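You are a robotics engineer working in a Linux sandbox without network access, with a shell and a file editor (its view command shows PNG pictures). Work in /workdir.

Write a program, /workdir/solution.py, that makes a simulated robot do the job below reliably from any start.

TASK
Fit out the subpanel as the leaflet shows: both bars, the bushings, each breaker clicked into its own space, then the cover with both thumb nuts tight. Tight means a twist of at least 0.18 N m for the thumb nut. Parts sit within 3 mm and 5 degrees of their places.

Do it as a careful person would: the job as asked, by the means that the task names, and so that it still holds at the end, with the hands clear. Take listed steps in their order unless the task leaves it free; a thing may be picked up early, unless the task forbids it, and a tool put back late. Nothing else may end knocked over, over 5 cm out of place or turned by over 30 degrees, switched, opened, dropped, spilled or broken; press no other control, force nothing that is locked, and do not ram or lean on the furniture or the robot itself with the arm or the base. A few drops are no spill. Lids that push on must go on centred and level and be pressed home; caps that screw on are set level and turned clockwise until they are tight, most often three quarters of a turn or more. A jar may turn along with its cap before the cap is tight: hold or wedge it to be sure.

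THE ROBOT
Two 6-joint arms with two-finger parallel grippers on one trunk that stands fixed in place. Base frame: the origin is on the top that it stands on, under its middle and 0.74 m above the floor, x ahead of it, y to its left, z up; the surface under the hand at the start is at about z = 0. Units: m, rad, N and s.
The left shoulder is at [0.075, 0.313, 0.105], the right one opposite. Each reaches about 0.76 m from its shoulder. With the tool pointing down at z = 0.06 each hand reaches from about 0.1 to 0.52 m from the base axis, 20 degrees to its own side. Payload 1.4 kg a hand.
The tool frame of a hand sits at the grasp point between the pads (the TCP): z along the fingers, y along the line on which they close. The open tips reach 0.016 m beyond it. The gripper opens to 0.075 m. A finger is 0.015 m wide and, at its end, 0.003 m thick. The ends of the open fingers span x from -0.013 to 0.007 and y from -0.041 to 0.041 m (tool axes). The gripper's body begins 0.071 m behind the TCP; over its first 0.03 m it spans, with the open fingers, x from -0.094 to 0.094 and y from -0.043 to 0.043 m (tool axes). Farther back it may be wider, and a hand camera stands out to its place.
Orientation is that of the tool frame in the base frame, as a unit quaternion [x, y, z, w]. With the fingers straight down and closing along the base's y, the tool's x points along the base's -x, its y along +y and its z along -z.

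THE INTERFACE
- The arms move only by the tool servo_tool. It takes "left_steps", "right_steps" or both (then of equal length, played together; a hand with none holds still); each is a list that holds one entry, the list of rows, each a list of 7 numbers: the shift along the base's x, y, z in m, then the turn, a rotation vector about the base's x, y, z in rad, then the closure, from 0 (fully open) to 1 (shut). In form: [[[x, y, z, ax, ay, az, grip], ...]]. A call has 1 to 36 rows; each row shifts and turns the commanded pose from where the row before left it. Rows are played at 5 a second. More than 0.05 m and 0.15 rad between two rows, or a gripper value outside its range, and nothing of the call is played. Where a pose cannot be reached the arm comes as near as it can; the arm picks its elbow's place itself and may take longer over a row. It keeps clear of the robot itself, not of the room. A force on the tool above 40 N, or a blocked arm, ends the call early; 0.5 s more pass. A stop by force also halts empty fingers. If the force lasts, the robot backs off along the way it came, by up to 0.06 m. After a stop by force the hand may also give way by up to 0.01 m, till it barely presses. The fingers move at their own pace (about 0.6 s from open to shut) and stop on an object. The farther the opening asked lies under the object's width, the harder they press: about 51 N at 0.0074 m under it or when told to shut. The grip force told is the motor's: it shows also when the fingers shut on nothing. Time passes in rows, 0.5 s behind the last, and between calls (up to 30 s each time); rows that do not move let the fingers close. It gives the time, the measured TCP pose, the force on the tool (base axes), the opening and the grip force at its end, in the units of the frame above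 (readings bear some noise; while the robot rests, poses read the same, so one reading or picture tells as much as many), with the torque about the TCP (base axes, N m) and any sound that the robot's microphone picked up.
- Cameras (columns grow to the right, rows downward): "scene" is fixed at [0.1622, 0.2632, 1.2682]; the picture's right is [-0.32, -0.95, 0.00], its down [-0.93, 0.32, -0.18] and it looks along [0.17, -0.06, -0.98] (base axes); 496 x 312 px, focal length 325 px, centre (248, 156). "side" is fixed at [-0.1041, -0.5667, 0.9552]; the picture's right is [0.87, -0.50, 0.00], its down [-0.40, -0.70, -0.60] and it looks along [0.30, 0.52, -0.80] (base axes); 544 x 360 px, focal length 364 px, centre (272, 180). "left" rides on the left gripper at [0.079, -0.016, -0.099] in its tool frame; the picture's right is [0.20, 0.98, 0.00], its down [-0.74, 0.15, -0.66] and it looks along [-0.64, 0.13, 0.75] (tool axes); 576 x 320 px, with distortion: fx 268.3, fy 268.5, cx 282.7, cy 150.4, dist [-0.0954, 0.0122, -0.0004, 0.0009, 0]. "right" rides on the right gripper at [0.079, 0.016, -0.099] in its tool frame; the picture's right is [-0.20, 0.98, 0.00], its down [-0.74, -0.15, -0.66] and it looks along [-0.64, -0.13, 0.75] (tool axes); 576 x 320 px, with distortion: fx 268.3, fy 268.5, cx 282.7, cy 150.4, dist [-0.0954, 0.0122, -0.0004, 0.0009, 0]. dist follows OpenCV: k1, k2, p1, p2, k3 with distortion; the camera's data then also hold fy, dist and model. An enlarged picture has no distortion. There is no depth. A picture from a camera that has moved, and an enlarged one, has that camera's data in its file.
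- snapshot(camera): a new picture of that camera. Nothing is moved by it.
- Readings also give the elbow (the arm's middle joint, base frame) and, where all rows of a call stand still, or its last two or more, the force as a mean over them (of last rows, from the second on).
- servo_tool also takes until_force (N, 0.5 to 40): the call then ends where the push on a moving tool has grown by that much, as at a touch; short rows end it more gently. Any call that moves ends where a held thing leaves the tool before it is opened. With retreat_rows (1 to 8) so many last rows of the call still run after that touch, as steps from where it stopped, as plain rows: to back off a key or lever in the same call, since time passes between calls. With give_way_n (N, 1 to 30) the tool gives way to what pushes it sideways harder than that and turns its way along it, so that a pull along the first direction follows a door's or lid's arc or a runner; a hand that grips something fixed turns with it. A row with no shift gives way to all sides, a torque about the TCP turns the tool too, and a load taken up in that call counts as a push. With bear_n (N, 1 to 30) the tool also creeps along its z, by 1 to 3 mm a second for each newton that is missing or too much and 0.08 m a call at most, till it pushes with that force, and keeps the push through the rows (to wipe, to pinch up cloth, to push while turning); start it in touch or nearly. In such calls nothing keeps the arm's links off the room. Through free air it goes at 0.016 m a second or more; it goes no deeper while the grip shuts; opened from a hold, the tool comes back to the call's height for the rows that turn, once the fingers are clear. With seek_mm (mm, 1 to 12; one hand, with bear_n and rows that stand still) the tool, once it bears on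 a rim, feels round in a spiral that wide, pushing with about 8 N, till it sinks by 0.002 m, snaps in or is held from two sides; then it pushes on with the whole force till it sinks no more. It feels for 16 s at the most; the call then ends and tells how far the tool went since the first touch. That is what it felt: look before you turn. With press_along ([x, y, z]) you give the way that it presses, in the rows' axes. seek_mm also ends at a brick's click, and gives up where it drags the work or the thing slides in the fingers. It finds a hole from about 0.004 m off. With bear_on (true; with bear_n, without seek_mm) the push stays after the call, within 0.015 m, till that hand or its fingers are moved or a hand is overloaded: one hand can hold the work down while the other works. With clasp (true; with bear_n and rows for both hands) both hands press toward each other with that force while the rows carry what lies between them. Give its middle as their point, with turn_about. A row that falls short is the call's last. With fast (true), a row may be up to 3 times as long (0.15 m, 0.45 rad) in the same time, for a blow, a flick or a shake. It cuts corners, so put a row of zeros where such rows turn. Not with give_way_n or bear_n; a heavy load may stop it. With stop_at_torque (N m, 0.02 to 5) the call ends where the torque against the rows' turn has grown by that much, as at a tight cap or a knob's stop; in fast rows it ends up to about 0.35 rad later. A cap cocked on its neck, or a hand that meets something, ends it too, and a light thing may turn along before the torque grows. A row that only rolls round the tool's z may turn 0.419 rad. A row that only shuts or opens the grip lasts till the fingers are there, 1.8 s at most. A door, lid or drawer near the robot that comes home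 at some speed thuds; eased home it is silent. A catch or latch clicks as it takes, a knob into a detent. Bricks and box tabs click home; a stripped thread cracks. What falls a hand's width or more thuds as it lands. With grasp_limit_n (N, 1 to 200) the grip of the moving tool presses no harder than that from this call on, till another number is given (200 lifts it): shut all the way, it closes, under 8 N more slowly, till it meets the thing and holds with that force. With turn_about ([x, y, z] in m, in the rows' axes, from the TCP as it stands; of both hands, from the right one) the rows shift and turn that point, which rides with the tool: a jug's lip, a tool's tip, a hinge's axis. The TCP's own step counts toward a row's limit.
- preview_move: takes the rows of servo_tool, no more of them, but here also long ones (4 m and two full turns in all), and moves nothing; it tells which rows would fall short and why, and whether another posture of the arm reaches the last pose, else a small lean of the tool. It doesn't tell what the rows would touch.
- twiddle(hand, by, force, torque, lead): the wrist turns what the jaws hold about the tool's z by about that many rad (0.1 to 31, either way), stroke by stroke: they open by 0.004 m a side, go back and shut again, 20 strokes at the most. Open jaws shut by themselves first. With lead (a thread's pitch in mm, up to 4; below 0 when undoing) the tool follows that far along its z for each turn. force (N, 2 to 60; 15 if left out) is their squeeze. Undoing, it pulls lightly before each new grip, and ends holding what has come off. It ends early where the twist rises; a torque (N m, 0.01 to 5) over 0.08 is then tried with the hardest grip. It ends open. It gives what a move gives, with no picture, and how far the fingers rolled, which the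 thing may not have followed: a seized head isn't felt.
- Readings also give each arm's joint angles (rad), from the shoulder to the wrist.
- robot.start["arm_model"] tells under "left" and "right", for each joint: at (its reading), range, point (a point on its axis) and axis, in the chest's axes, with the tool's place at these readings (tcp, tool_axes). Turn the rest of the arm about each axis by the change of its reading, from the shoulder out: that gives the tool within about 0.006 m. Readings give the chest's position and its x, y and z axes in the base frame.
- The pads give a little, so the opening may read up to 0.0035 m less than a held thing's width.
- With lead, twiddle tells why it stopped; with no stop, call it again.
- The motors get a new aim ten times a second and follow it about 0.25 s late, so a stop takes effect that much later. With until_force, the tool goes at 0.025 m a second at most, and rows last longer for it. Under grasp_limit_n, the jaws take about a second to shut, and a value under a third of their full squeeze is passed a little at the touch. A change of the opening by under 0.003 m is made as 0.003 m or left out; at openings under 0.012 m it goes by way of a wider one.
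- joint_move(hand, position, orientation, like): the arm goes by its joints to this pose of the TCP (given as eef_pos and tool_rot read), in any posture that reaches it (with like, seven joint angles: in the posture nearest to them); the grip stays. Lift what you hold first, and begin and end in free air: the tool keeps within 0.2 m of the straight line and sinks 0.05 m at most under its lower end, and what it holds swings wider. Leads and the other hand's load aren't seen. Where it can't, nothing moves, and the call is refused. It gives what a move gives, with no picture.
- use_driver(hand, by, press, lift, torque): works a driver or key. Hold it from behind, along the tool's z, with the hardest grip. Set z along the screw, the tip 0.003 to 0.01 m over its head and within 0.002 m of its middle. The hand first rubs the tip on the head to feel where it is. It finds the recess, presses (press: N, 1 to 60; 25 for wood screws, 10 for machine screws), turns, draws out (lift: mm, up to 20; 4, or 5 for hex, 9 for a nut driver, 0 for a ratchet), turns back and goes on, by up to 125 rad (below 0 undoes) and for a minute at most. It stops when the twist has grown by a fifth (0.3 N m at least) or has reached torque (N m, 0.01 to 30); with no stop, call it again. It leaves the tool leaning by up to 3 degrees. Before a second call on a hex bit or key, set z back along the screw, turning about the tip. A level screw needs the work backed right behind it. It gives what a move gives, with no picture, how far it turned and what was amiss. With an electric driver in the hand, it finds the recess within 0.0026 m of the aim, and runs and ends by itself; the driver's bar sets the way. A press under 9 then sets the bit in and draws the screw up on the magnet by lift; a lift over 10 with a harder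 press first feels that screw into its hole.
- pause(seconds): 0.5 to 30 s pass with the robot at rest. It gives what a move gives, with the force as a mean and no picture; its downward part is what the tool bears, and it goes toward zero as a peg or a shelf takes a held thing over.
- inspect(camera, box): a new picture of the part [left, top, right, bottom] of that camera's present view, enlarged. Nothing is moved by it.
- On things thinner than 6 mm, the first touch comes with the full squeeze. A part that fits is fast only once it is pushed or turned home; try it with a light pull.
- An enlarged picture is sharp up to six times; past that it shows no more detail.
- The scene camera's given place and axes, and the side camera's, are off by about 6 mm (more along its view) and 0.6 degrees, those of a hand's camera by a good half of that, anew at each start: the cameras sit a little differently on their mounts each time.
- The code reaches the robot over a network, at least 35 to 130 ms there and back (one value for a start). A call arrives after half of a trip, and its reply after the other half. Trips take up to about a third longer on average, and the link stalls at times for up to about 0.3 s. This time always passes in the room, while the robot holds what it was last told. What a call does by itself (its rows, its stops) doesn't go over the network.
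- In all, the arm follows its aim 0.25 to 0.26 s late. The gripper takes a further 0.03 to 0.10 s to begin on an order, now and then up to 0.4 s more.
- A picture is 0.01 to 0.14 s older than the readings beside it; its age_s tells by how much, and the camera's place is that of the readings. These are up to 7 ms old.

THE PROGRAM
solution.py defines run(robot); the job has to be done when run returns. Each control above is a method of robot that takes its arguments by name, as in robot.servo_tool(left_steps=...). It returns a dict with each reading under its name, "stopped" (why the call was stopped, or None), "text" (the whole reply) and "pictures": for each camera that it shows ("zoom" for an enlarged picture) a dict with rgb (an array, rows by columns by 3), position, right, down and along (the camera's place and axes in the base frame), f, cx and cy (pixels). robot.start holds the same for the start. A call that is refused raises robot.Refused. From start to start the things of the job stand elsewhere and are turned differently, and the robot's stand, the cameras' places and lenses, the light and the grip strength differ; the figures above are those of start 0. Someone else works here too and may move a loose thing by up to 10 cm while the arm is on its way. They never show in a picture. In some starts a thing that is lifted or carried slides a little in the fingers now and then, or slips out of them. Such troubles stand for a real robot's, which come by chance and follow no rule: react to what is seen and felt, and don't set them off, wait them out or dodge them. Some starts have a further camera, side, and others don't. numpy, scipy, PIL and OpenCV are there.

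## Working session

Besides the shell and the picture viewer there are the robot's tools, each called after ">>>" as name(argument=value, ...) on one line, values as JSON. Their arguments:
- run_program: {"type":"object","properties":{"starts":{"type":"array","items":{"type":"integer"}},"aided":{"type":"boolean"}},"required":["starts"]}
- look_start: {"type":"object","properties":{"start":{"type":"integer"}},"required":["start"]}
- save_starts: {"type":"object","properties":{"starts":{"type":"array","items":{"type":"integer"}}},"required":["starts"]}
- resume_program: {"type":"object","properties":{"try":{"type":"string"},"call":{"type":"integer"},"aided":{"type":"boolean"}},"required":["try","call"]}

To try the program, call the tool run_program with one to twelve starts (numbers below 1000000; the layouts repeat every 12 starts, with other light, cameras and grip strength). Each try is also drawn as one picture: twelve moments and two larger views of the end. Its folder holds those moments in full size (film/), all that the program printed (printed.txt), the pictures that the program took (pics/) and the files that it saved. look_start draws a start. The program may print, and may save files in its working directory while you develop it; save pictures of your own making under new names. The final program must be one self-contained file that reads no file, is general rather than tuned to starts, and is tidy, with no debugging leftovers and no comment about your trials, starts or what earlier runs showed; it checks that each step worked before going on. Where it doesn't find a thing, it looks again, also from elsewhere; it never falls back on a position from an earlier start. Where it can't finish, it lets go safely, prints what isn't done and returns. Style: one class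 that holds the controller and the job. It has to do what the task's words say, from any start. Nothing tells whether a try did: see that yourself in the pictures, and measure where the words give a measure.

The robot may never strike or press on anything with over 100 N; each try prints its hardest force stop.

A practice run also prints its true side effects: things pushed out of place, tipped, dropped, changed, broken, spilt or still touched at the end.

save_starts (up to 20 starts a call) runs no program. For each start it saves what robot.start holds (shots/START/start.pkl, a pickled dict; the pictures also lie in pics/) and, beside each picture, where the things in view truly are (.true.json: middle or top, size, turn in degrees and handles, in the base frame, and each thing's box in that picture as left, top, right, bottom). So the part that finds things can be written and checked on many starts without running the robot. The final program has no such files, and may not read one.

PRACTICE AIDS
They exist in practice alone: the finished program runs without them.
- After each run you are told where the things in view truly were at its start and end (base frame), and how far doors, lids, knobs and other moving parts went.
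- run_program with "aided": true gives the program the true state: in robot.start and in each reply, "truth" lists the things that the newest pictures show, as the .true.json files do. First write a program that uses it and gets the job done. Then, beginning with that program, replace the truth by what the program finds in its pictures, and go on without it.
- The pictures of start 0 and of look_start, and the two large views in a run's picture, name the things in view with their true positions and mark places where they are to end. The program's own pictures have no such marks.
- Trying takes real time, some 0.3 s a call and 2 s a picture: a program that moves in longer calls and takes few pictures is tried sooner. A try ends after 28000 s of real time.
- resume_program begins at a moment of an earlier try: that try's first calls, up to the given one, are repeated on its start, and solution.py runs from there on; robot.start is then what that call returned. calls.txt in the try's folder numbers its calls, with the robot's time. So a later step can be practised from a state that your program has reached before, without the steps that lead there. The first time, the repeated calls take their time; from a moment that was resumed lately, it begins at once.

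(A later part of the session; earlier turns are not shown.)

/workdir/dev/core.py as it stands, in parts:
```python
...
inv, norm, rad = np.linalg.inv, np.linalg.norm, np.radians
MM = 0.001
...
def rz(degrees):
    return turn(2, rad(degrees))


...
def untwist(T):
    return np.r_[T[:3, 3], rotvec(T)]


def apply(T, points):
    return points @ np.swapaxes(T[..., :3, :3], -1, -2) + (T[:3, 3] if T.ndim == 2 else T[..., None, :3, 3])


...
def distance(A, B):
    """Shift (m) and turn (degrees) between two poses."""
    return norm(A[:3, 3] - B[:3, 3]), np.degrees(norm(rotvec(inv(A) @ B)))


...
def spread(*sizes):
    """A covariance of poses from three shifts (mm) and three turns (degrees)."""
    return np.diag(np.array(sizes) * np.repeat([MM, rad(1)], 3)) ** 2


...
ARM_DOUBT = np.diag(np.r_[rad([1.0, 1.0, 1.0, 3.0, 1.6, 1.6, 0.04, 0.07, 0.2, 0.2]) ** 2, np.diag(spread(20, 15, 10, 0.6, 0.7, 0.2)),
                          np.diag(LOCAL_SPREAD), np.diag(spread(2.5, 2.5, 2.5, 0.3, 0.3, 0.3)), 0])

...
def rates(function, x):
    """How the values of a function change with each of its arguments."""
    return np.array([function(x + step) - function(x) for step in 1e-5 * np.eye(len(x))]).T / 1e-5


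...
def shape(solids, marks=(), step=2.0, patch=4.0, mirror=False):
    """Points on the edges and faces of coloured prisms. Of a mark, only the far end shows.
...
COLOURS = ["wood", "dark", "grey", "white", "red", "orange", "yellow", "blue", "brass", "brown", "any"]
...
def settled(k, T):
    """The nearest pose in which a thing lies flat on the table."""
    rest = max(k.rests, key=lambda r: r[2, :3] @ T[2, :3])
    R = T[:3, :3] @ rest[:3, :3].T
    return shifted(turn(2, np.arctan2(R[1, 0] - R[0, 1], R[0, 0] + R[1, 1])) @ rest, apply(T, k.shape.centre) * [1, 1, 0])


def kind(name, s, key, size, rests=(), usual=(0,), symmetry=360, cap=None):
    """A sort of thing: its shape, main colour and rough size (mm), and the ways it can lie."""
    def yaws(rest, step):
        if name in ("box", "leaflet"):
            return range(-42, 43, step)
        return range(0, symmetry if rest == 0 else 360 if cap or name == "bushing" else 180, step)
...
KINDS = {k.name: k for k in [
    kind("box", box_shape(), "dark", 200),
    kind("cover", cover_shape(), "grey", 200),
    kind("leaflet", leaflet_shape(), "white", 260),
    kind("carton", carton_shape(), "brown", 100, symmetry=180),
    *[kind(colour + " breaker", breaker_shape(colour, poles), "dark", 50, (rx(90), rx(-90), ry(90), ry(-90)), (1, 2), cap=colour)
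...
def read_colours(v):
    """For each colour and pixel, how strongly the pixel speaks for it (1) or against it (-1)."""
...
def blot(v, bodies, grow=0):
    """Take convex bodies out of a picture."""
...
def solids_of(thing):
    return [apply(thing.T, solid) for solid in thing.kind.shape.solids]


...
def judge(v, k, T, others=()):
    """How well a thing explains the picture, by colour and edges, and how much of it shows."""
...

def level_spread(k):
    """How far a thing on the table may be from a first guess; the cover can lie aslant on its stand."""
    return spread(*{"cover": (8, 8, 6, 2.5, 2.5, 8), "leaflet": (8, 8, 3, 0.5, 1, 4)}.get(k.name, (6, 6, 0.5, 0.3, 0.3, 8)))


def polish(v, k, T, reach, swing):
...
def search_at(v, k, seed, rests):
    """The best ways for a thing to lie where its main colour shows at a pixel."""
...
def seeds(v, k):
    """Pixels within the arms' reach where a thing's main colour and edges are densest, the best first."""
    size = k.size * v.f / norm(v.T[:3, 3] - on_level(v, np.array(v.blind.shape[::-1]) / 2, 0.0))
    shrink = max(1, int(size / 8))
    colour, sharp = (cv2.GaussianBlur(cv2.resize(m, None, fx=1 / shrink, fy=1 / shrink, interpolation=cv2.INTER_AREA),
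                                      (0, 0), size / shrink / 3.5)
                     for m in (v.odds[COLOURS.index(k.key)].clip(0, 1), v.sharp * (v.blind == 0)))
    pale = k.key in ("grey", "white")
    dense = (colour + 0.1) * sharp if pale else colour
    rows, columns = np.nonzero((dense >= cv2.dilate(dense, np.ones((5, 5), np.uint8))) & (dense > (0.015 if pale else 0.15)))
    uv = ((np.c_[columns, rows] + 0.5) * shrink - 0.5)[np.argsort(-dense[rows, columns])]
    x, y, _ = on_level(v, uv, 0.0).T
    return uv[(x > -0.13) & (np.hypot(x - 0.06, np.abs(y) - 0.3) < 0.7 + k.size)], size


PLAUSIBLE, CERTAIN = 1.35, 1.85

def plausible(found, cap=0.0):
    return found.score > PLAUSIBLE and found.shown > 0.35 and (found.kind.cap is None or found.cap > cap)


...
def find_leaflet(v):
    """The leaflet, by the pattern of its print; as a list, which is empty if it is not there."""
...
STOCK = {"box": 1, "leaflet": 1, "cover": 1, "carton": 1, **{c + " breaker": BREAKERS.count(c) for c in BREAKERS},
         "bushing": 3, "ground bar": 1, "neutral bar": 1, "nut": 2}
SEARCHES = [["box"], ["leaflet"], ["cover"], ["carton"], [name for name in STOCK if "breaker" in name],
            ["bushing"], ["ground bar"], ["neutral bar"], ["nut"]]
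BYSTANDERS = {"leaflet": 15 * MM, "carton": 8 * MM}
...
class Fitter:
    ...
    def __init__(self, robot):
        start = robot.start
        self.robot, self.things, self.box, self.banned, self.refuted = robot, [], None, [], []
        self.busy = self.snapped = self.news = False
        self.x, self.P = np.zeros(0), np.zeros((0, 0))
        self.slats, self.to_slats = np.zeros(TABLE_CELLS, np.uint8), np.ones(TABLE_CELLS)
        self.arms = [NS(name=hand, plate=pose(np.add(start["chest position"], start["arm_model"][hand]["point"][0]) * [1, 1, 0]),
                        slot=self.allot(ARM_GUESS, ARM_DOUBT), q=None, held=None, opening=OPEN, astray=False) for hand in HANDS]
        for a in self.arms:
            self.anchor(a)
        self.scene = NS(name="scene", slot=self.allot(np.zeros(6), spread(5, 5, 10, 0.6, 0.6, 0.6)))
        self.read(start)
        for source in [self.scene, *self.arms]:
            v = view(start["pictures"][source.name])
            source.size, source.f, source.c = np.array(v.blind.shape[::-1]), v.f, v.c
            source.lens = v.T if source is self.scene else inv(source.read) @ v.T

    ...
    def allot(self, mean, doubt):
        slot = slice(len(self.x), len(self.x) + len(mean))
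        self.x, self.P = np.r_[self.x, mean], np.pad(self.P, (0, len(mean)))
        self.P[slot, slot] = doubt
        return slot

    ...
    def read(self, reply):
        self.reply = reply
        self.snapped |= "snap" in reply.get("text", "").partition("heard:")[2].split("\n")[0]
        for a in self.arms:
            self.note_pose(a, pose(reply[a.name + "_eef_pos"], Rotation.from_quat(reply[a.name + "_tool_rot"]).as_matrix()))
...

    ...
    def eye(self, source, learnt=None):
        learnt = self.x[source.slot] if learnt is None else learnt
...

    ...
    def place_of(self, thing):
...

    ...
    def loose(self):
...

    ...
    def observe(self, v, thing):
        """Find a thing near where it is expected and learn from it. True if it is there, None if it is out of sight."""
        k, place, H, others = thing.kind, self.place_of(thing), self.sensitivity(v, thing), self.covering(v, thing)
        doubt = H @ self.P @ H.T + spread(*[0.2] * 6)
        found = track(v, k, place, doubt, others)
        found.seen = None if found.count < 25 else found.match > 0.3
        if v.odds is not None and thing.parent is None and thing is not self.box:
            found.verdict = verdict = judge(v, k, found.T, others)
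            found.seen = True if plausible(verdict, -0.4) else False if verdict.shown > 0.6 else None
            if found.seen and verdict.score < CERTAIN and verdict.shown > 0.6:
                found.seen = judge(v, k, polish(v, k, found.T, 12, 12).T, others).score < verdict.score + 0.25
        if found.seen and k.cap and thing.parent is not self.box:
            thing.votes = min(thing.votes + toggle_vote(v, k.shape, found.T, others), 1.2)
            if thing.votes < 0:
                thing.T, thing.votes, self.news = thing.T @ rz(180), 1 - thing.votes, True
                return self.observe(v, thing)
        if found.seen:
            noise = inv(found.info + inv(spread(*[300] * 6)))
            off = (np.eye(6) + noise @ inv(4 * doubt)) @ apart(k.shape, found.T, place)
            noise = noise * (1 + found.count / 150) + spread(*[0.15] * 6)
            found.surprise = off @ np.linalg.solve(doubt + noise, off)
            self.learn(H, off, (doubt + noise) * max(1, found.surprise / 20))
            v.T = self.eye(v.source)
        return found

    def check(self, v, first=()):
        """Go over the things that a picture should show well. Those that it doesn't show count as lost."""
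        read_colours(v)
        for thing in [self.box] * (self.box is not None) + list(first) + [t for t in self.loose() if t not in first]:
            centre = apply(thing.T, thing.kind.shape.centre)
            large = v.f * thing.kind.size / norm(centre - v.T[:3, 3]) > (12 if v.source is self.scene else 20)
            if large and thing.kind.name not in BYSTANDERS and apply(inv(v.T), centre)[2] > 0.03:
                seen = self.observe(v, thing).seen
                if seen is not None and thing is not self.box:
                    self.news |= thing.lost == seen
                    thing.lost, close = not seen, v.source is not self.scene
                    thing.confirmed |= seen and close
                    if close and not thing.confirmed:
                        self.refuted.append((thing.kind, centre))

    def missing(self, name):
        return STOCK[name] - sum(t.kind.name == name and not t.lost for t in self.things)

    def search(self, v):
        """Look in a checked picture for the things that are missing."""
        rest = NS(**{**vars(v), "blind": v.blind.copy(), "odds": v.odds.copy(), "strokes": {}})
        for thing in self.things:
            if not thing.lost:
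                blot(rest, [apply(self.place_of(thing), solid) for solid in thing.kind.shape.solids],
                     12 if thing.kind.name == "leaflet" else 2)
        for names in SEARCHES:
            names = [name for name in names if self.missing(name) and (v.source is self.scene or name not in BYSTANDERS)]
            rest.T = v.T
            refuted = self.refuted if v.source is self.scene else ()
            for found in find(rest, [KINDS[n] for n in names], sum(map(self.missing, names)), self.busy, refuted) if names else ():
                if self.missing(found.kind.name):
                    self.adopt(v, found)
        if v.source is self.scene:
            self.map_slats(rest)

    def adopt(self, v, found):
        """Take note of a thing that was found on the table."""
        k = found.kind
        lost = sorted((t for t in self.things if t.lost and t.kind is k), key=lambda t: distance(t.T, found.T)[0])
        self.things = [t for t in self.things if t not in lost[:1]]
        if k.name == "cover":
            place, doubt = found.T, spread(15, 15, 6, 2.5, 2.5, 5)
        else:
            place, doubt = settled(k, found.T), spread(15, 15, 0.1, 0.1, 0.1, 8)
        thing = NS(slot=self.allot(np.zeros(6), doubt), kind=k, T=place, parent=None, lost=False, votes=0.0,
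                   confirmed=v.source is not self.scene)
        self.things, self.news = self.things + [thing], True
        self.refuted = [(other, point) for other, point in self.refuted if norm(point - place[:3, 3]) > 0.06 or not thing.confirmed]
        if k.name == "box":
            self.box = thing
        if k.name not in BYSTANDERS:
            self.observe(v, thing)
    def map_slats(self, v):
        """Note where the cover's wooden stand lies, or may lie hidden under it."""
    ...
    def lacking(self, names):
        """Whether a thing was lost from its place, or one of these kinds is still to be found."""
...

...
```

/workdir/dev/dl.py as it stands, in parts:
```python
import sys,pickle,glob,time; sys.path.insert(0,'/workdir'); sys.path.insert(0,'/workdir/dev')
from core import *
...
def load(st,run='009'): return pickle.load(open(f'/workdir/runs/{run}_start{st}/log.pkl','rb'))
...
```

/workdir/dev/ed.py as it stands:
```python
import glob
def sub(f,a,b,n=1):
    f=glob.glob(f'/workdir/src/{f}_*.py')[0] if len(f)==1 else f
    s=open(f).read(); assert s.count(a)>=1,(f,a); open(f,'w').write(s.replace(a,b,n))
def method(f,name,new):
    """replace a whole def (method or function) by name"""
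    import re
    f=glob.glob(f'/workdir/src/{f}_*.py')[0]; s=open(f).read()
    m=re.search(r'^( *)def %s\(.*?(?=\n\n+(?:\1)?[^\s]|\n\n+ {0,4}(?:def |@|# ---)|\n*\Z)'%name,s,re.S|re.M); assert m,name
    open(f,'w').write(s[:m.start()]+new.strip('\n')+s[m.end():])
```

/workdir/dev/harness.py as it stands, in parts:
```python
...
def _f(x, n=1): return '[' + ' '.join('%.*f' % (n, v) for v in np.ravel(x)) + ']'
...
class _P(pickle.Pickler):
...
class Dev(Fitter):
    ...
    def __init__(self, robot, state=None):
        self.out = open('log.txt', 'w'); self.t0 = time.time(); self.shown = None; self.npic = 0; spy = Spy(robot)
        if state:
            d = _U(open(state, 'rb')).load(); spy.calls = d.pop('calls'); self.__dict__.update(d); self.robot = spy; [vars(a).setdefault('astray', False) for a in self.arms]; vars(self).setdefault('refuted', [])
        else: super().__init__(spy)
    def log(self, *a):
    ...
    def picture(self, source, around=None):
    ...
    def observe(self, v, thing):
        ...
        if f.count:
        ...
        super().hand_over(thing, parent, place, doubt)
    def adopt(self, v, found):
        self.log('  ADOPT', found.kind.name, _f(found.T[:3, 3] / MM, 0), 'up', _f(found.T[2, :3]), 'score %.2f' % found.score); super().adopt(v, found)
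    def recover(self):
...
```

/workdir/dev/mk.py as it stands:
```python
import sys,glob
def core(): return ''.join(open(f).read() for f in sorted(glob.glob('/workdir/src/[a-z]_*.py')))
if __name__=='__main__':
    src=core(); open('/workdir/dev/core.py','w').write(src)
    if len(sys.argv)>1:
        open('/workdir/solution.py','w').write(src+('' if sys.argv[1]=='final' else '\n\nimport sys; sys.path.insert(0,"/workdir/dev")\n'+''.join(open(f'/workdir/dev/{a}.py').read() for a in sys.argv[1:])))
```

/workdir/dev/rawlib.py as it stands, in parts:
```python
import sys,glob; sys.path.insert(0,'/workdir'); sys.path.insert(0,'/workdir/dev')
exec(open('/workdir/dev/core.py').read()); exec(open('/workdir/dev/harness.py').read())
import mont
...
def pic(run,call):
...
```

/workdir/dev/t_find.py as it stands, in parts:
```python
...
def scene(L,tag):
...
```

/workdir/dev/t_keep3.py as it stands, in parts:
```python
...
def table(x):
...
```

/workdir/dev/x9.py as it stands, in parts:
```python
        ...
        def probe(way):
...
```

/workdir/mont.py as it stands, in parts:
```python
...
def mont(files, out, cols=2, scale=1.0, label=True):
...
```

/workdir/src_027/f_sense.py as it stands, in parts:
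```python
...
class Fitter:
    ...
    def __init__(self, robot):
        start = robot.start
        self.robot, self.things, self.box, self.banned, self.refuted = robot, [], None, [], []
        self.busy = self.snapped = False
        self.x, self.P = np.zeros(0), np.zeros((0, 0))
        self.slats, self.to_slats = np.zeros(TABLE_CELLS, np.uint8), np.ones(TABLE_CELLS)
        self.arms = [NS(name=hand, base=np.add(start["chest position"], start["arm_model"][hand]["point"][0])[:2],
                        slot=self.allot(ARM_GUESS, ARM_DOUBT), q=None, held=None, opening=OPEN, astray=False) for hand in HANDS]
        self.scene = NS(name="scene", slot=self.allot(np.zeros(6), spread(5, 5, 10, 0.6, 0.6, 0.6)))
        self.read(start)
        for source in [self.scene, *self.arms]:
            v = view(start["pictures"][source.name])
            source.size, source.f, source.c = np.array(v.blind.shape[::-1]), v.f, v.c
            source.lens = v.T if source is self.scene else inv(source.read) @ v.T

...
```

```bash
cd /workdir; cp -r src src_033; cd dev; cat > /tmp/e1.py <<'E'
import sys; sys.path.insert(0,'/workdir/dev')
from ed import *
sub('a','np.diag(spread(2.5, 2.5, 2.5, 0.3, 0.3, 0.3))','np.diag(spread(3, 3, 6, 0.3, 0.3, 0.3))')
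sub('b','if name in ("box", "leaflet"):','if name == "box":')
method('d','level_spread','''
def level_spread(k):
    """How far a thing on the table may be from a first guess; the cover can lie aslant on its stand."""
    return spread(8, 8, 6, 2.5, 2.5, 8) if k.name == "cover" else spread(6, 6, 0.5, 0.3, 0.3, 8)
''')
sub('d','pale = k.key in ("grey", "white")','pale = k.key == "grey"')
sub('d','PLAUSIBLE, CERTAIN = 1.35, 1.85','PLAUSIBLE, CERTAIN_NEAR, CERTAIN = 1.35, 1.62, 1.9')
method('d','find','''
def find(v, kinds, most, every_rest, certain):
    """Up to so many things of these kinds, which share their main colour, and the finds that score less than certain.

    Each certain one is taken out of the picture.
    """
    things, doubtful, tried = [], [], []
    while len(things) < most and len(tried) < 2 * most + 8:
        points, size = seeds(v, kinds[0])
        fresh = [p for p in points if all(norm(p - old) > size / 4 for old in tried)]
        if not fresh:
            break
        tried.append(fresh[0])
        (x, y), r = fresh[0].astype(int), int(size) + 1
        for k in kinds:
            window = v.odds[COLOURS.index(k.cap or "any"), max(0, y - r):y + r, max(0, x - r):x + r]
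            if (window > 0.5).sum() > 0.02 * size ** 2:
                doubtful += filter(plausible, search_at(v, k, fresh[0], range(len(k.rests)) if every_rest else k.usual))
        doubtful.sort(key=lambda f: -f.score)
        if doubtful and doubtful[0].score > certain:
            things.append(doubtful.pop(0))
            blot(v, solids_of(things[-1]), 2)
            doubtful = list(filter(plausible, (judge(v, f.kind, f.T) for f in doubtful)))
    return things, doubtful
''')
sub('f','''SEARCHES = [["box"], ["leaflet"], ["cover"], ["carton"],''','''SEARCHES = [["box"], ["cover"], ["carton"],''')
method('f','check','''
    def check(self, v, first=()):
        """Go over the things that a picture should show well. Those that it doesn't show count as lost."""
        read_colours(v)
        close = v.source is not self.scene
        for thing in [self.box] * (self.box is not None) + list(first) + [t for t in self.loose() if t not in first]:
            centre = apply(thing.T, thing.kind.shape.centre)
            large = v.f * thing.kind.size / norm(centre - v.T[:3, 3]) > (20 if close else 12)
            if large and thing.kind.name not in BYSTANDERS and apply(inv(v.T), centre)[2] > 0.03:
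                found = self.observe(v, thing)
                if found.seen is not None and thing is not self.box:
                    thing.lost = not found.seen
                    thing.sure |= found.seen and found.verdict.score > (CERTAIN_NEAR if close else CERTAIN)
                    if close and thing.lost and not thing.sure:
                        self.refuted.append((thing.kind, centre))
''')
method('f','missing','''
    def missing(self, name):
        """How many things of a kind have not been found for sure."""
        return STOCK[name] - sum(t.kind.name == name and t.sure and not t.lost for t in self.things)
''')
method('f','search','''
    def search(self, v):
        """Look in a checked picture for the things that are missing. Doubtful finds stand in until better ones turn up."""
        rest, close, doubtful = NS(**{**vars(v), "blind": v.blind.copy(), "odds": v.odds.copy(), "strokes": {}}), v.source is not self.scene, []
        for found in find_leaflet(v) if self.missing("leaflet") and not close else ():
            self.adopt(v, found, True)
        for thing in self.things:
            if thing.sure and not thing.lost:
                blot(rest, [apply(self.place_of(thing), solid) for solid in thing.kind.shape.solids],
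                     12 if thing.kind.name == "leaflet" else 2)
        for names in SEARCHES:
            kinds, rest.T = [KINDS[name] for name in names if self.missing(name)], v.T
            if kinds:
                certain, others = find(rest, kinds, sum(map(self.missing, names)), self.busy,
                                       CERTAIN_NEAR if close or kinds[0].size >= 0.1 else CERTAIN)
                doubtful += others
                for found in certain:
                    if self.missing(found.kind.name):
                        self.adopt(v, found, True)
        self.things = [t for t in self.things if t.sure or self.missing(t.kind.name) and not t.lost
                       and judge(rest, t.kind, t.T).shown > (0.35 if close else 2) or not t.lost and self.missing(t.kind.name)
                       and judge(v, t.kind, t.T).shown < 0.35]
        for found in sorted(doubtful, key=lambda f: -f.score):
            k, centre = found.kind, apply(found.T, found.kind.shape.centre)
            known = [apply(t.T, t.kind.shape.centre) for t in self.loose() if not t.sure]
            known += [point for other, point in self.refuted if other is k]
            if (sum(t.kind is k and not t.lost for t in self.things) < STOCK[k.name] and k.name != "box"
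                    and all(norm(centre - point) > 0.015 for point in known) and plausible(judge(rest, k, found.T))):
                self.adopt(v, found, False)
                blot(rest, solids_of(found), 2)
        if not close:
            self.map_slats(rest)
''')
method('f','adopt','''
    def adopt(self, v, found, sure):
        """Take note of a thing that was found on the table."""
        k = found.kind
        lost = sorted((t for t in self.things if sure and t.lost and t.kind is k), key=lambda t: distance(t.T, found.T)[0])
        self.things = [t for t in self.things if t not in lost[:1]]
        if k.name == "cover":
            place, doubt = found.T, spread(15, 15, 6, 2.5, 2.5, 5)
        else:
            place, doubt = settled(k, found.T), spread(15, 15, 0.1, 0.1, 0.1, 8)
        thing = NS(slot=self.allot(np.zeros(6), doubt), kind=k, T=place, parent=None, lost=False, sure=sure, votes=0.0)
        self.things.append(thing)
        if k.name == "box":
            self.box = thing
        if k.name not in BYSTANDERS and sure:
            self.observe(v, thing)
''')
sub('f','''thing.T, thing.votes, self.news = thing.T @ rz(180), 1 - thing.votes, True''','''thing.T, thing.votes = thing.T @ rz(180), 1 - thing.votes''')
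sub('f','self.busy = self.snapped = self.news = False','self.busy = self.snapped = False')
sub('/workdir/dev/harness.py','''    def adopt(self, v, found):
        self.log('  ADOPT', found.kind.name, _f(found.T[:3, 3] / MM, 0), 'up', _f(found.T[2, :3]), 'score %.2f' % found.score); super().adopt(v, found)''','''    def adopt(self, v, found, sure):
        self.log('  ADOPT' if sure else '  adopt?', found.kind.name, _f(found.T[:3, 3] / MM, 0), 'up', _f(found.T[2, :3]), 'score %.2f' % found.score); super().adopt(v, found, sure)''')
E
python3 /tmp/e1.py; python3 mk.py; ls ../runs/029_start127/raw; python3 -c "
import json;d=json.load(open('/workdir/shots/3/pics/000_scene.true.json'));print(d if not isinstance(d,list) else d[:2])" | cut -c1-700; cat dl.py
```

```text
19.pkl
29.pkl
9.pkl
{'time_s': 0.0, 'things': [{'name': 'neutral bar', 'centre': [0.534, 0.368, 0.008], 'size': [0.09, 0.014, 0.015], 'yaw': 103.0, 'tilt': 0, 'foot_top_z': [0.0, 0.015]}, {'name': 'ground bar', 'centre': [0.537, 0.525, 0.008], 'size': [0.09, 0.014, 0.015], 'yaw': 130.0, 'tilt': 0, 'foot_top_z': [0.0, 0.015], 'box': [186, 62, 202, 68]}, {'name': 'cable bushing', 'centre': [0.317, 0.323, 0.013], 'size': [0.032, 0.016, 0.026], 'yaw': -128.0, 'tilt': 0, 'foot_top_z': [0.0, 0.026], 'box': [200, 126, 205, 137]}, {'name': 'cable bushing', 'centre': [0.455, 0.23, 0.013], 'size': [0.032, 0.016, 0.026], 'yaw': 176.0, 'tilt': 0, 'foot_top_z': [0.0, 0.026], 'box': [240, 112, 249, 123]}, {'name': 'cable bus
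import sys,pickle,glob,time; sys.path.insert(0,'/workdir'); sys.path.insert(0,'/workdir/dev')
from core import *
import mont
np.set_printoptions(precision=4,suppress=True,linewidth=170)
STARTS=[0,13,26,15,4,5,18,31,20,9,10,23]
def load(st,run='009'): return pickle.load(open(f'/workdir/runs/{run}_start{st}/log.pkl','rb'))
def draw(v,items,scale=1,others=(),col=(0,255,0)):
    im=cv2.resize(v.rgb[...,::-1],None,fx=scale,fy=scale,interpolation=cv2.INTER_CUBIC)
    for s,T in items:
        for u in pixels(v,apply(T,s.edge[seen_edges(v,s,T,others)])): cv2.circle(im,tuple(np.round(((u+.5)*scale-.5)*8).astype(int)),5,col,-1,cv2.LINE_AA,3)
    return im
def stitch(pics):
    H,W=pics[0]['rgb'].shape[:2]; n=int(round(len(pics)**.5))
    p=dict(pics[0]); p['rgb']=np.vstack([np.hstack([q['rgb'] for q in pics[j*n:j*n+n]]) for j in range(n)]); return p
def ortho(v,res=0.003,h=0):
    x,y=np.meshgrid(np.arange(0.8,-0.2,-res),np.arange(1.0,-1.05,-res),indexing='ij'); U=pixels(v,np.stack([x,y,0*x+h],-1)).astype(np.float32)
    return cv2.remap(cv2.GaussianBlur(v.rgb[...,::-1].copy(),(0,0),.8),U[...,0],U[...,1],cv2.INTER_LINEAR)
```

```bash
cd /workdir/dev; cat > /tmp/e2.py <<'E'
import sys; sys.path.insert(0,'/workdir/dev')
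from ed import *
method('f','check','''
    def check(self, v, first=()):
        """Go over the things that a picture should show well. Those that it doesn't show count as lost."""
        read_colours(v)
        for thing in [self.box] * (self.box is not None) + list(first) + [t for t in self.loose() if t not in first]:
            centre = apply(thing.T, thing.kind.shape.centre)
            large = v.f * thing.kind.size / norm(centre - v.T[:3, 3]) > (12 if v.source is self.scene else 20)
            if large and thing.kind.name not in BYSTANDERS and apply(inv(v.T), centre)[2] > 0.03:
                seen = self.observe(v, thing).seen
                if seen is not None and thing is not self.box:
                    thing.lost = not seen
''')
method('f','missing','''
    def missing(self, name):
        return STOCK[name] - sum(t.kind.name == name and not t.lost for t in self.things)
''')
method('f','search','''
    def search(self, v):
        """Look in a checked picture for the things that are missing. Doubtful finds are kept as hints."""
        rest = NS(**{**vars(v), "blind": v.blind.copy(), "odds": v.odds.copy(), "strokes": {}})
        close, doubtful = v.source is not self.scene, []
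        for found in find_leaflet(v) if self.missing("leaflet") and not close else ():
            self.adopt(v, found)
        for thing in self.things:
            if not thing.lost:
                blot(rest, [apply(self.place_of(thing), solid) for solid in thing.kind.shape.solids],
                     12 if thing.kind.name == "leaflet" else 2)
        for names in SEARCHES:
            kinds, rest.T = [KINDS[name] for name in names if self.missing(name)], v.T
            if kinds:
                certain, others = find(rest, kinds, sum(map(self.missing, names)), self.busy,
                                       CERTAIN_NEAR if close or kinds[0].size >= 0.1 else CERTAIN)
                doubtful += others
                for found in certain:
                    if self.missing(found.kind.name):
                        self.adopt(v, found)
        hints = self.hints + [NS(kind=f.kind, T=f.T, score=f.score + 0.2 * close, close=close, visited=close)
                              for f in doubtful if self.missing(f.kind.name) and plausible(judge(rest, f.kind, f.T))]
        self.hints = []
        for hint in sorted(hints, key=lambda h: (not h.visited, -h.score)):
            if self.missing(hint.kind.name) and all(h.kind is not hint.kind or distance(h.T, hint.T)[0] > 0.04 for h in self.hints):
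                self.hints.append(hint)
        if not close:
            self.map_slats(rest)
''')
method('f','adopt','''
    def adopt(self, v, found):
        """Take note of a thing that was found on the table."""
        k = found.kind
        lost = sorted((t for t in self.things if t.lost and t.kind is k), key=lambda t: distance(t.T, found.T)[0])
        self.things = [t for t in self.things if t not in lost[:1]]
        if k.name == "cover":
            place, doubt = found.T, spread(15, 15, 6, 2.5, 2.5, 5)
        else:
            place, doubt = settled(k, found.T), spread(15, 15, 0.1, 0.1, 0.1, 8)
        thing = NS(slot=self.allot(np.zeros(6), doubt), kind=k, T=place, parent=None, lost=False, votes=0.0)
        self.things.append(thing)
        if k.name == "box":
            self.box = thing
        if v is not None and k.name not in BYSTANDERS:
            self.observe(v, thing)
''')
sub('f','self.banned, self.refuted = robot','self.banned, self.hints = robot')
sub('/workdir/dev/harness.py','''    def adopt(self, v, found, sure):
        self.log('  ADOPT' if sure else '  adopt?', found.kind.name, _f(found.T[:3, 3] / MM, 0), 'up', _f(found.T[2, :3]), 'score %.2f' % found.score); super().adopt(v, found, sure)''','''    def adopt(self, v, found):
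        self.log('  ADOPT', found.kind.name, _f(found.T[:3, 3] / MM, 0), 'up', _f(found.T[2, :3]), 'score %.2f' % found.score); super().adopt(v, found)''')
sub('/workdir/dev/harness.py',"vars(self).setdefault('refuted', [])","vars(self).setdefault('hints', [])")
E
python3 /tmp/e2.py; python3 mk.py; cat > t_surv.py <<'E'
exec(open('/workdir/dev/rawlib.py').read())
class R:
    Refused=KeyError
    def __init__(s,n): s.start=pickle.load(open(f'/workdir/shots/{n}/start.pkl','rb'))
class G(Fitter):
    def adopt(s,v,f): f.score and s.ad.append((f.kind.name,f.score)); super().adopt(v,f)
def surveyed(st,say=True):
    F=G(R(st%12)); F.ad=[]; out=[]
    for c in (9,19,29):
        v=pic(f'29_{st}',c)
        if c==9: F.scene.lens=v.T
        v.source=F.scene; v.T=F.eye(F.scene); v.rates=rates(lambda l: untwist(F.eye(F.scene,l)@inv(v.T)),F.x[F.scene.slot]); t=time.time()
        F.check(v); F.search(v); out.append('%d:%.0fs miss%s lost%s'%(c,time.time()-t,[n for n in STOCK if F.missing(n)],[t.kind.name for t in F.things if t.lost]))
        if not F.lacking(STOCK) and not F.missing('carton'): break
    tr=[t for p in glob.glob(f'/workdir/shots/{st%12}/pics/*.true.json') for t in json.load(open(p))['things']]
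    odd=[(t.kind.name,_f(t.T[:3,3]/MM,0)) for t in F.things if t.kind.name not in('box','leaflet') and not any(t.kind.name.split()[-1] in x['name'] and norm(apply(t.T,t.kind.shape.centre)-x['centre'])<0.05 for x in tr)]
    if say: print(st,*out,'| big',[(n[:3],round(s,2)) for n,s in F.ad if n in('box','cover','carton')],'untrue',odd,'hints',[(h.kind.name,_f(h.T[:2,3]/MM,0),round(h.score,2)) for h in F.hints],flush=True)
    d=dict(vars(F)); d.pop('robot'); d['reply']={k:v for k,v in F.reply.items() if k!='pictures'}; _P(open(f'/tmp/sv{st%12}.pkl','wb')).dump(d)
    return F
if __name__=='__main__':
    for st in map(int,sys.argv[1:]): surveyed(st)
E
(python3 t_surv.py 120 121 122 123 124 125 > /tmp/o1 2>&1 &  python3 t_surv.py 126 127 128 129 130 131 > /tmp/o2 2>&1; wait); cat /tmp/o1 /tmp/o2 | sed 's/np.float..//g'
```

```text
120 9:15s miss['cover'] lost[] 19:4s miss[] lost[] | big [('box', (2.16)), ('car', (1.8)), ('cov', (2.24))] untrue [] hints []
121 9:12s miss['neutral bar'] lost[] 19:3s miss[] lost[] | big [('box', (2.16)), ('cov', (2.11)), ('car', (1.8))] untrue [] hints []
122 9:12s miss['white breaker', 'blue breaker'] lost[] 19:4s miss[] lost[] | big [('box', (2.25)), ('cov', (2.22)), ('car', (2.03))] untrue [('carton', '[626 -804 0]')] hints []
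123 9:12s miss['bushing', 'neutral bar'] lost[] 19:3s miss[] lost[] | big [('box', (2.12)), ('cov', (2.22)), ('car', (1.74))] untrue [] hints []
124 9:14s miss['neutral bar'] lost[] 19:4s miss['neutral bar'] lost[] 29:4s miss['neutral bar'] lost[] | big [('box', (2.17)), ('cov', (2.11)), ('car', (2.06))] untrue [('carton', '[628 -799 0]')] hints [('neutral bar', '[476 207]', (1.86))]
125 9:9s miss['carton', 'yellow breaker'] lost[] 19:3s miss['carton'] lost[] 29:2s miss['carton'] lost[] | big [('box', (2.12)), ('cov', (2.22))] untrue [] hints []
126 9:19s miss['blue breaker', 'bushing', 'neutral bar'] lost[] 19:5s miss['neutral bar'] lost[] 29:3s miss[] lost[] | big [('box', (2.13)), ('cov', (2.12)), ('car', (2.08))] untrue [('carton', '[625 -809 0]')] hints []
127 9:13s miss['carton'] lost[] 19:2s miss['carton'] lost[] 29:1s miss['carton', 'orange breaker'] lost['orange breaker'] | big [('box', (2.04)), ('cov', (2.24))] untrue [] hints []
128 9:19s miss['cover'] lost[] 19:3s miss[] lost[] | big [('box', (2.16)), ('car', (2.13)), ('cov', (2.29))] untrue [] hints []
129 9:12s miss['carton', 'yellow breaker', 'white breaker'] lost[] 19:4s miss['carton'] lost[] 29:2s miss['carton'] lost[] | big [('box', (2.19)), ('cov', (2.24))] untrue [] hints []
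130 9:18s miss['orange breaker', 'yellow breaker', 'neutral bar', 'nut'] lost[] 19:4s miss['nut'] lost[] 29:2s miss[] lost[] | big [('box', (2.24)), ('cov', (2.21)), ('car', (2.08))] untrue [('carton', '[598 -791 0]')] hints []
131 9:15s miss['white breaker'] lost[] 19:4s miss[] lost[] | big [('box', (2.22)), ('cov', (2.13)), ('car', (1.91))] untrue [] hints []
```

```bash
cd /workdir/dev; cat > /tmp/a.py <<'E'
exec(open('/workdir/dev/rawlib.py').read())
for s in range(12):
    tr=[t for p in glob.glob(f'/workdir/shots/{s}/pics/*.true.json') for t in json.load(open(p))['things']]
    print(s,{(t['name'],tuple(t['centre'][:2])) for t in tr if not any(k in t['name'] for k in('bar','bush','breaker','nut'))})
ims=[]
for r,c in(('29_125',19),('29_127',29),('29_129',19),('29_124',19)):
    v=pic(r,c); im=v.rgb[...,::-1].copy(); cs,_=cv2.findContours(v.blind,cv2.RETR_LIST,cv2.CHAIN_APPROX_SIMPLE); cv2.polylines(im,cs,True,(255,128,0),2); ims.append(im)
mont.mont(ims,'/workdir/v/a.png',2,0.5)
E
python3 /tmp/a.py
```

```text
0 {('subpanel cover', (0.355, 0.546)), ('cable staple carton', (0.67, -0.35))}
1 {('cable staple carton', (0.67, -0.35)), ('subpanel cover', (0.29, 0.522))}
2 {('subpanel cover', (0.285, 0.045))}
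3 {('subpanel cover', (0.295, 0.536)), ('cable staple carton', (0.67, -0.35))}
4 {('subpanel cover', (0.368, 0.081)), ('leaflet', (0.612, -0.313))}
5 {('leaflet', (0.662, -0.437)), ('subpanel cover', (0.407, 0.174))}
6 {('subpanel cover', (0.293, 0.085))}
7 {('subpanel cover', (0.271, 0.075)), ('leaflet', (0.655, -0.265))}
8 {('subpanel cover', (0.28, 0.672)), ('cable staple carton', (0.67, -0.15))}
9 {('leaflet', (0.621, -0.319)), ('subpanel cover', (0.232, 0.108))}
10 {('subpanel cover', (0.235, 0.011))}
11 {('subpanel cover', (0.225, 0.568)), ('cable staple carton', (0.62, -0.3))}
```

View /workdir/v/a.png

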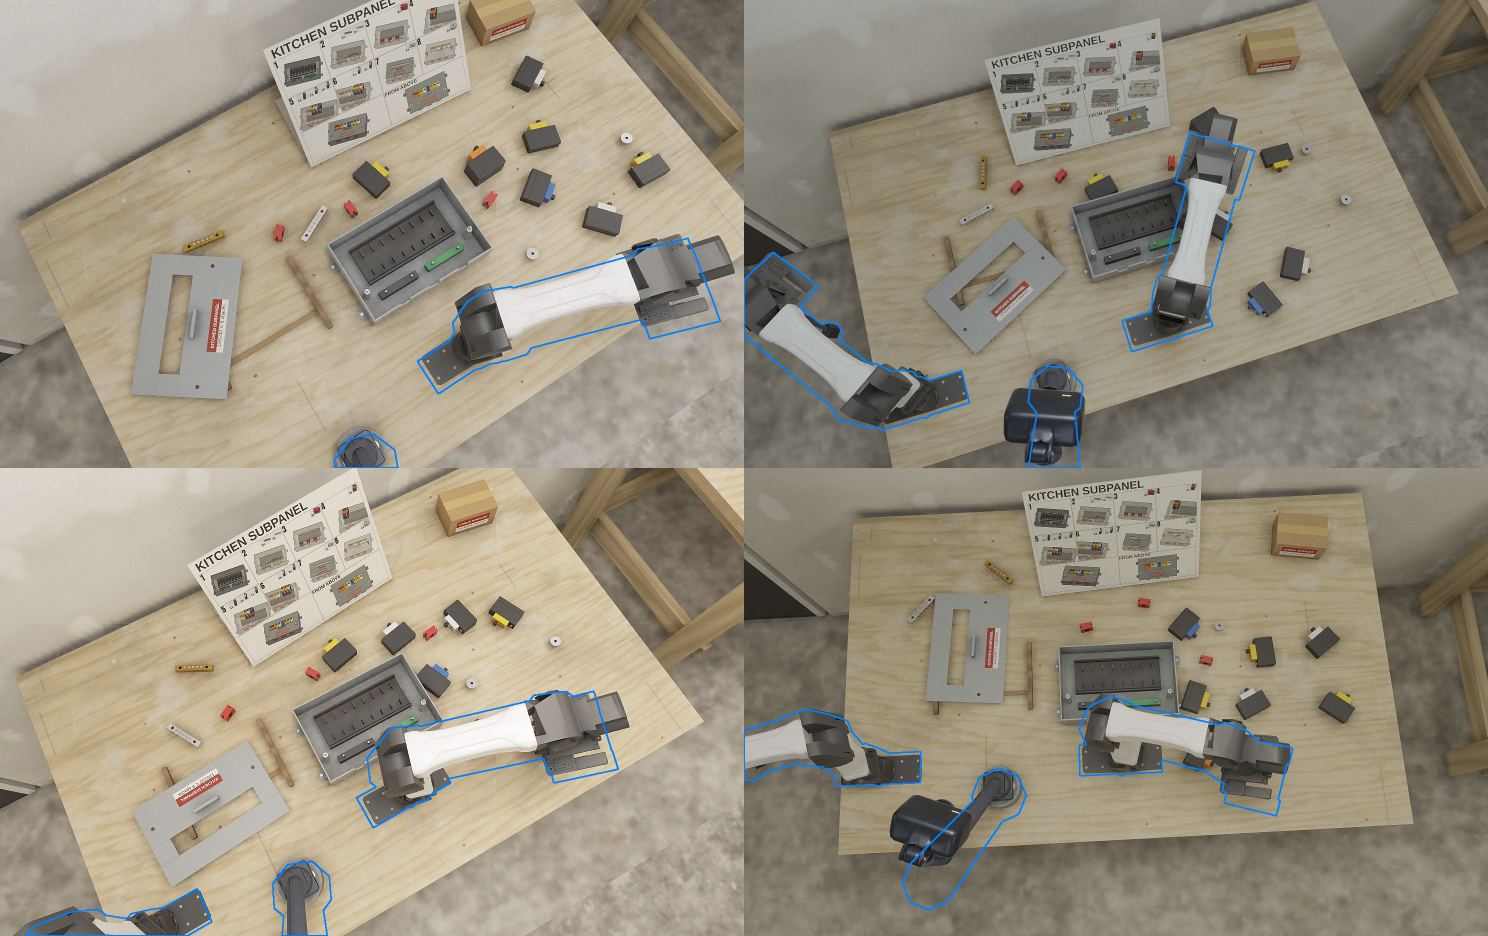

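```bash
cd /workdir/dev; cat x9.py | head -50; grep -h "fall short" -r ../runs/030*/ ../runs/031*/ --include=*.txt | head -5 | cut -c1-500; python3 - <<'E'
import pickle
out,plates=pickle.load(open('/workdir/runs/031_start120/probe.pkl','rb'))
for o in [o for o in out if o[2] is not None][:40:10]: print(o[-1][:600])
E
```

```text
def body(F):
    rows={}
    for a in F.arms:
        q0=a.q; up=np.r_[q0[0],RAISED,0,0]; way=list(np.linspace(q0,up,9)[1:])+list(np.linspace(up,F.parking(a),19)[1:])
        Ts=[a.read]+[forward(a.plate,q) for q in way]
        rows[a.name+'_steps']=[[[*map(float,B[:3,3]-A[:3,3]),*map(float,rotvec(B@inv(A))),0.] for A,B in zip(Ts,Ts[1:])]]
    F.read(F.robot.servo_tool(**rows,fast=True))
    rng=np.random.default_rng(int(abs(F.reply['right_eef_pos'][0])*1e4)); out=[]; t0=time.time()
    while time.time()-t0<900:
        a=F.arms[rng.integers(2)]; s=np.sign(a.plate[1,3]); n=400
        p=np.c_[rng.uniform(-.1,.45,n),s*rng.uniform(-.35,.6,n),rng.uniform(.02,.14,n)]
        T=turn(2,rng.uniform(0,6.3,n))@turn(0,rad(65)*np.sqrt(rng.random(n)))@turn(2,rng.uniform(0,6.3,n))@DOWN; T[:,:3,3]=p
        q,m=inverse(a.plate,T); q=q[m>0.06]
        if not len(q): continue
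        gap=rng.choice([0.02,0.035,0.05,0.07]); a.base=a.plate; b=F.other(a); b.base=b.plate
        room,low=F.room(a,q,gap,beside=b.q,most=.05); q=q[(room<0.02)&(room>-0.03)&(low>0.012)]
        def probe(way):
            import re
            Ts=[a.read]+[forward(a.plate,w) for w in way]
            r=F.robot.preview_move(**{a.name+'_steps':[[[*map(float,B[:3,3]-A[:3,3]),*map(float,rotvec(B@inv(A))),float(1-gap/OPEN)] for A,B in zip(Ts,Ts[1:])]]})
            m=re.search(r'row (\d+): ([^;)]*)',r['text']); return (int(m.group(1))-1,m.group(2)) if m else (None,'ok')
        for goal in q[:3]:
            up=np.r_[goal[0],-0.1,1.2,1.2,0,goal[5]]; swing=np.linspace(a.q,up,11)[1:]; down=np.linspace(up,goal,27)[1:]
            k,why=probe(np.vstack([swing,down]))
            if k is None: out.append((a.name,goal,None,gap,b.q,why))
            elif k>11:
                g,h=down[k-11],down[k-10]; fine=np.linspace(g,h+(h-g)*.2,13)[1:]
                k,why=probe(np.vstack([swing,np.linspace(up,g,15)[1:],fine]))
                if k is not None and k>=24: out.append((a.name,np.vstack([g,fine])[k-24],fine[k-24],gap,b.q,why))
    pickle.dump((out,[a.plate for a in F.arms]),open('probe.pkl','wb')); print(len(out))
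def run(robot): guarded(body,robot)
the arm would meet the robot's body
the arm would meet the robot's body
the arm would meet the other arm
the arm would meet the robot's body
```

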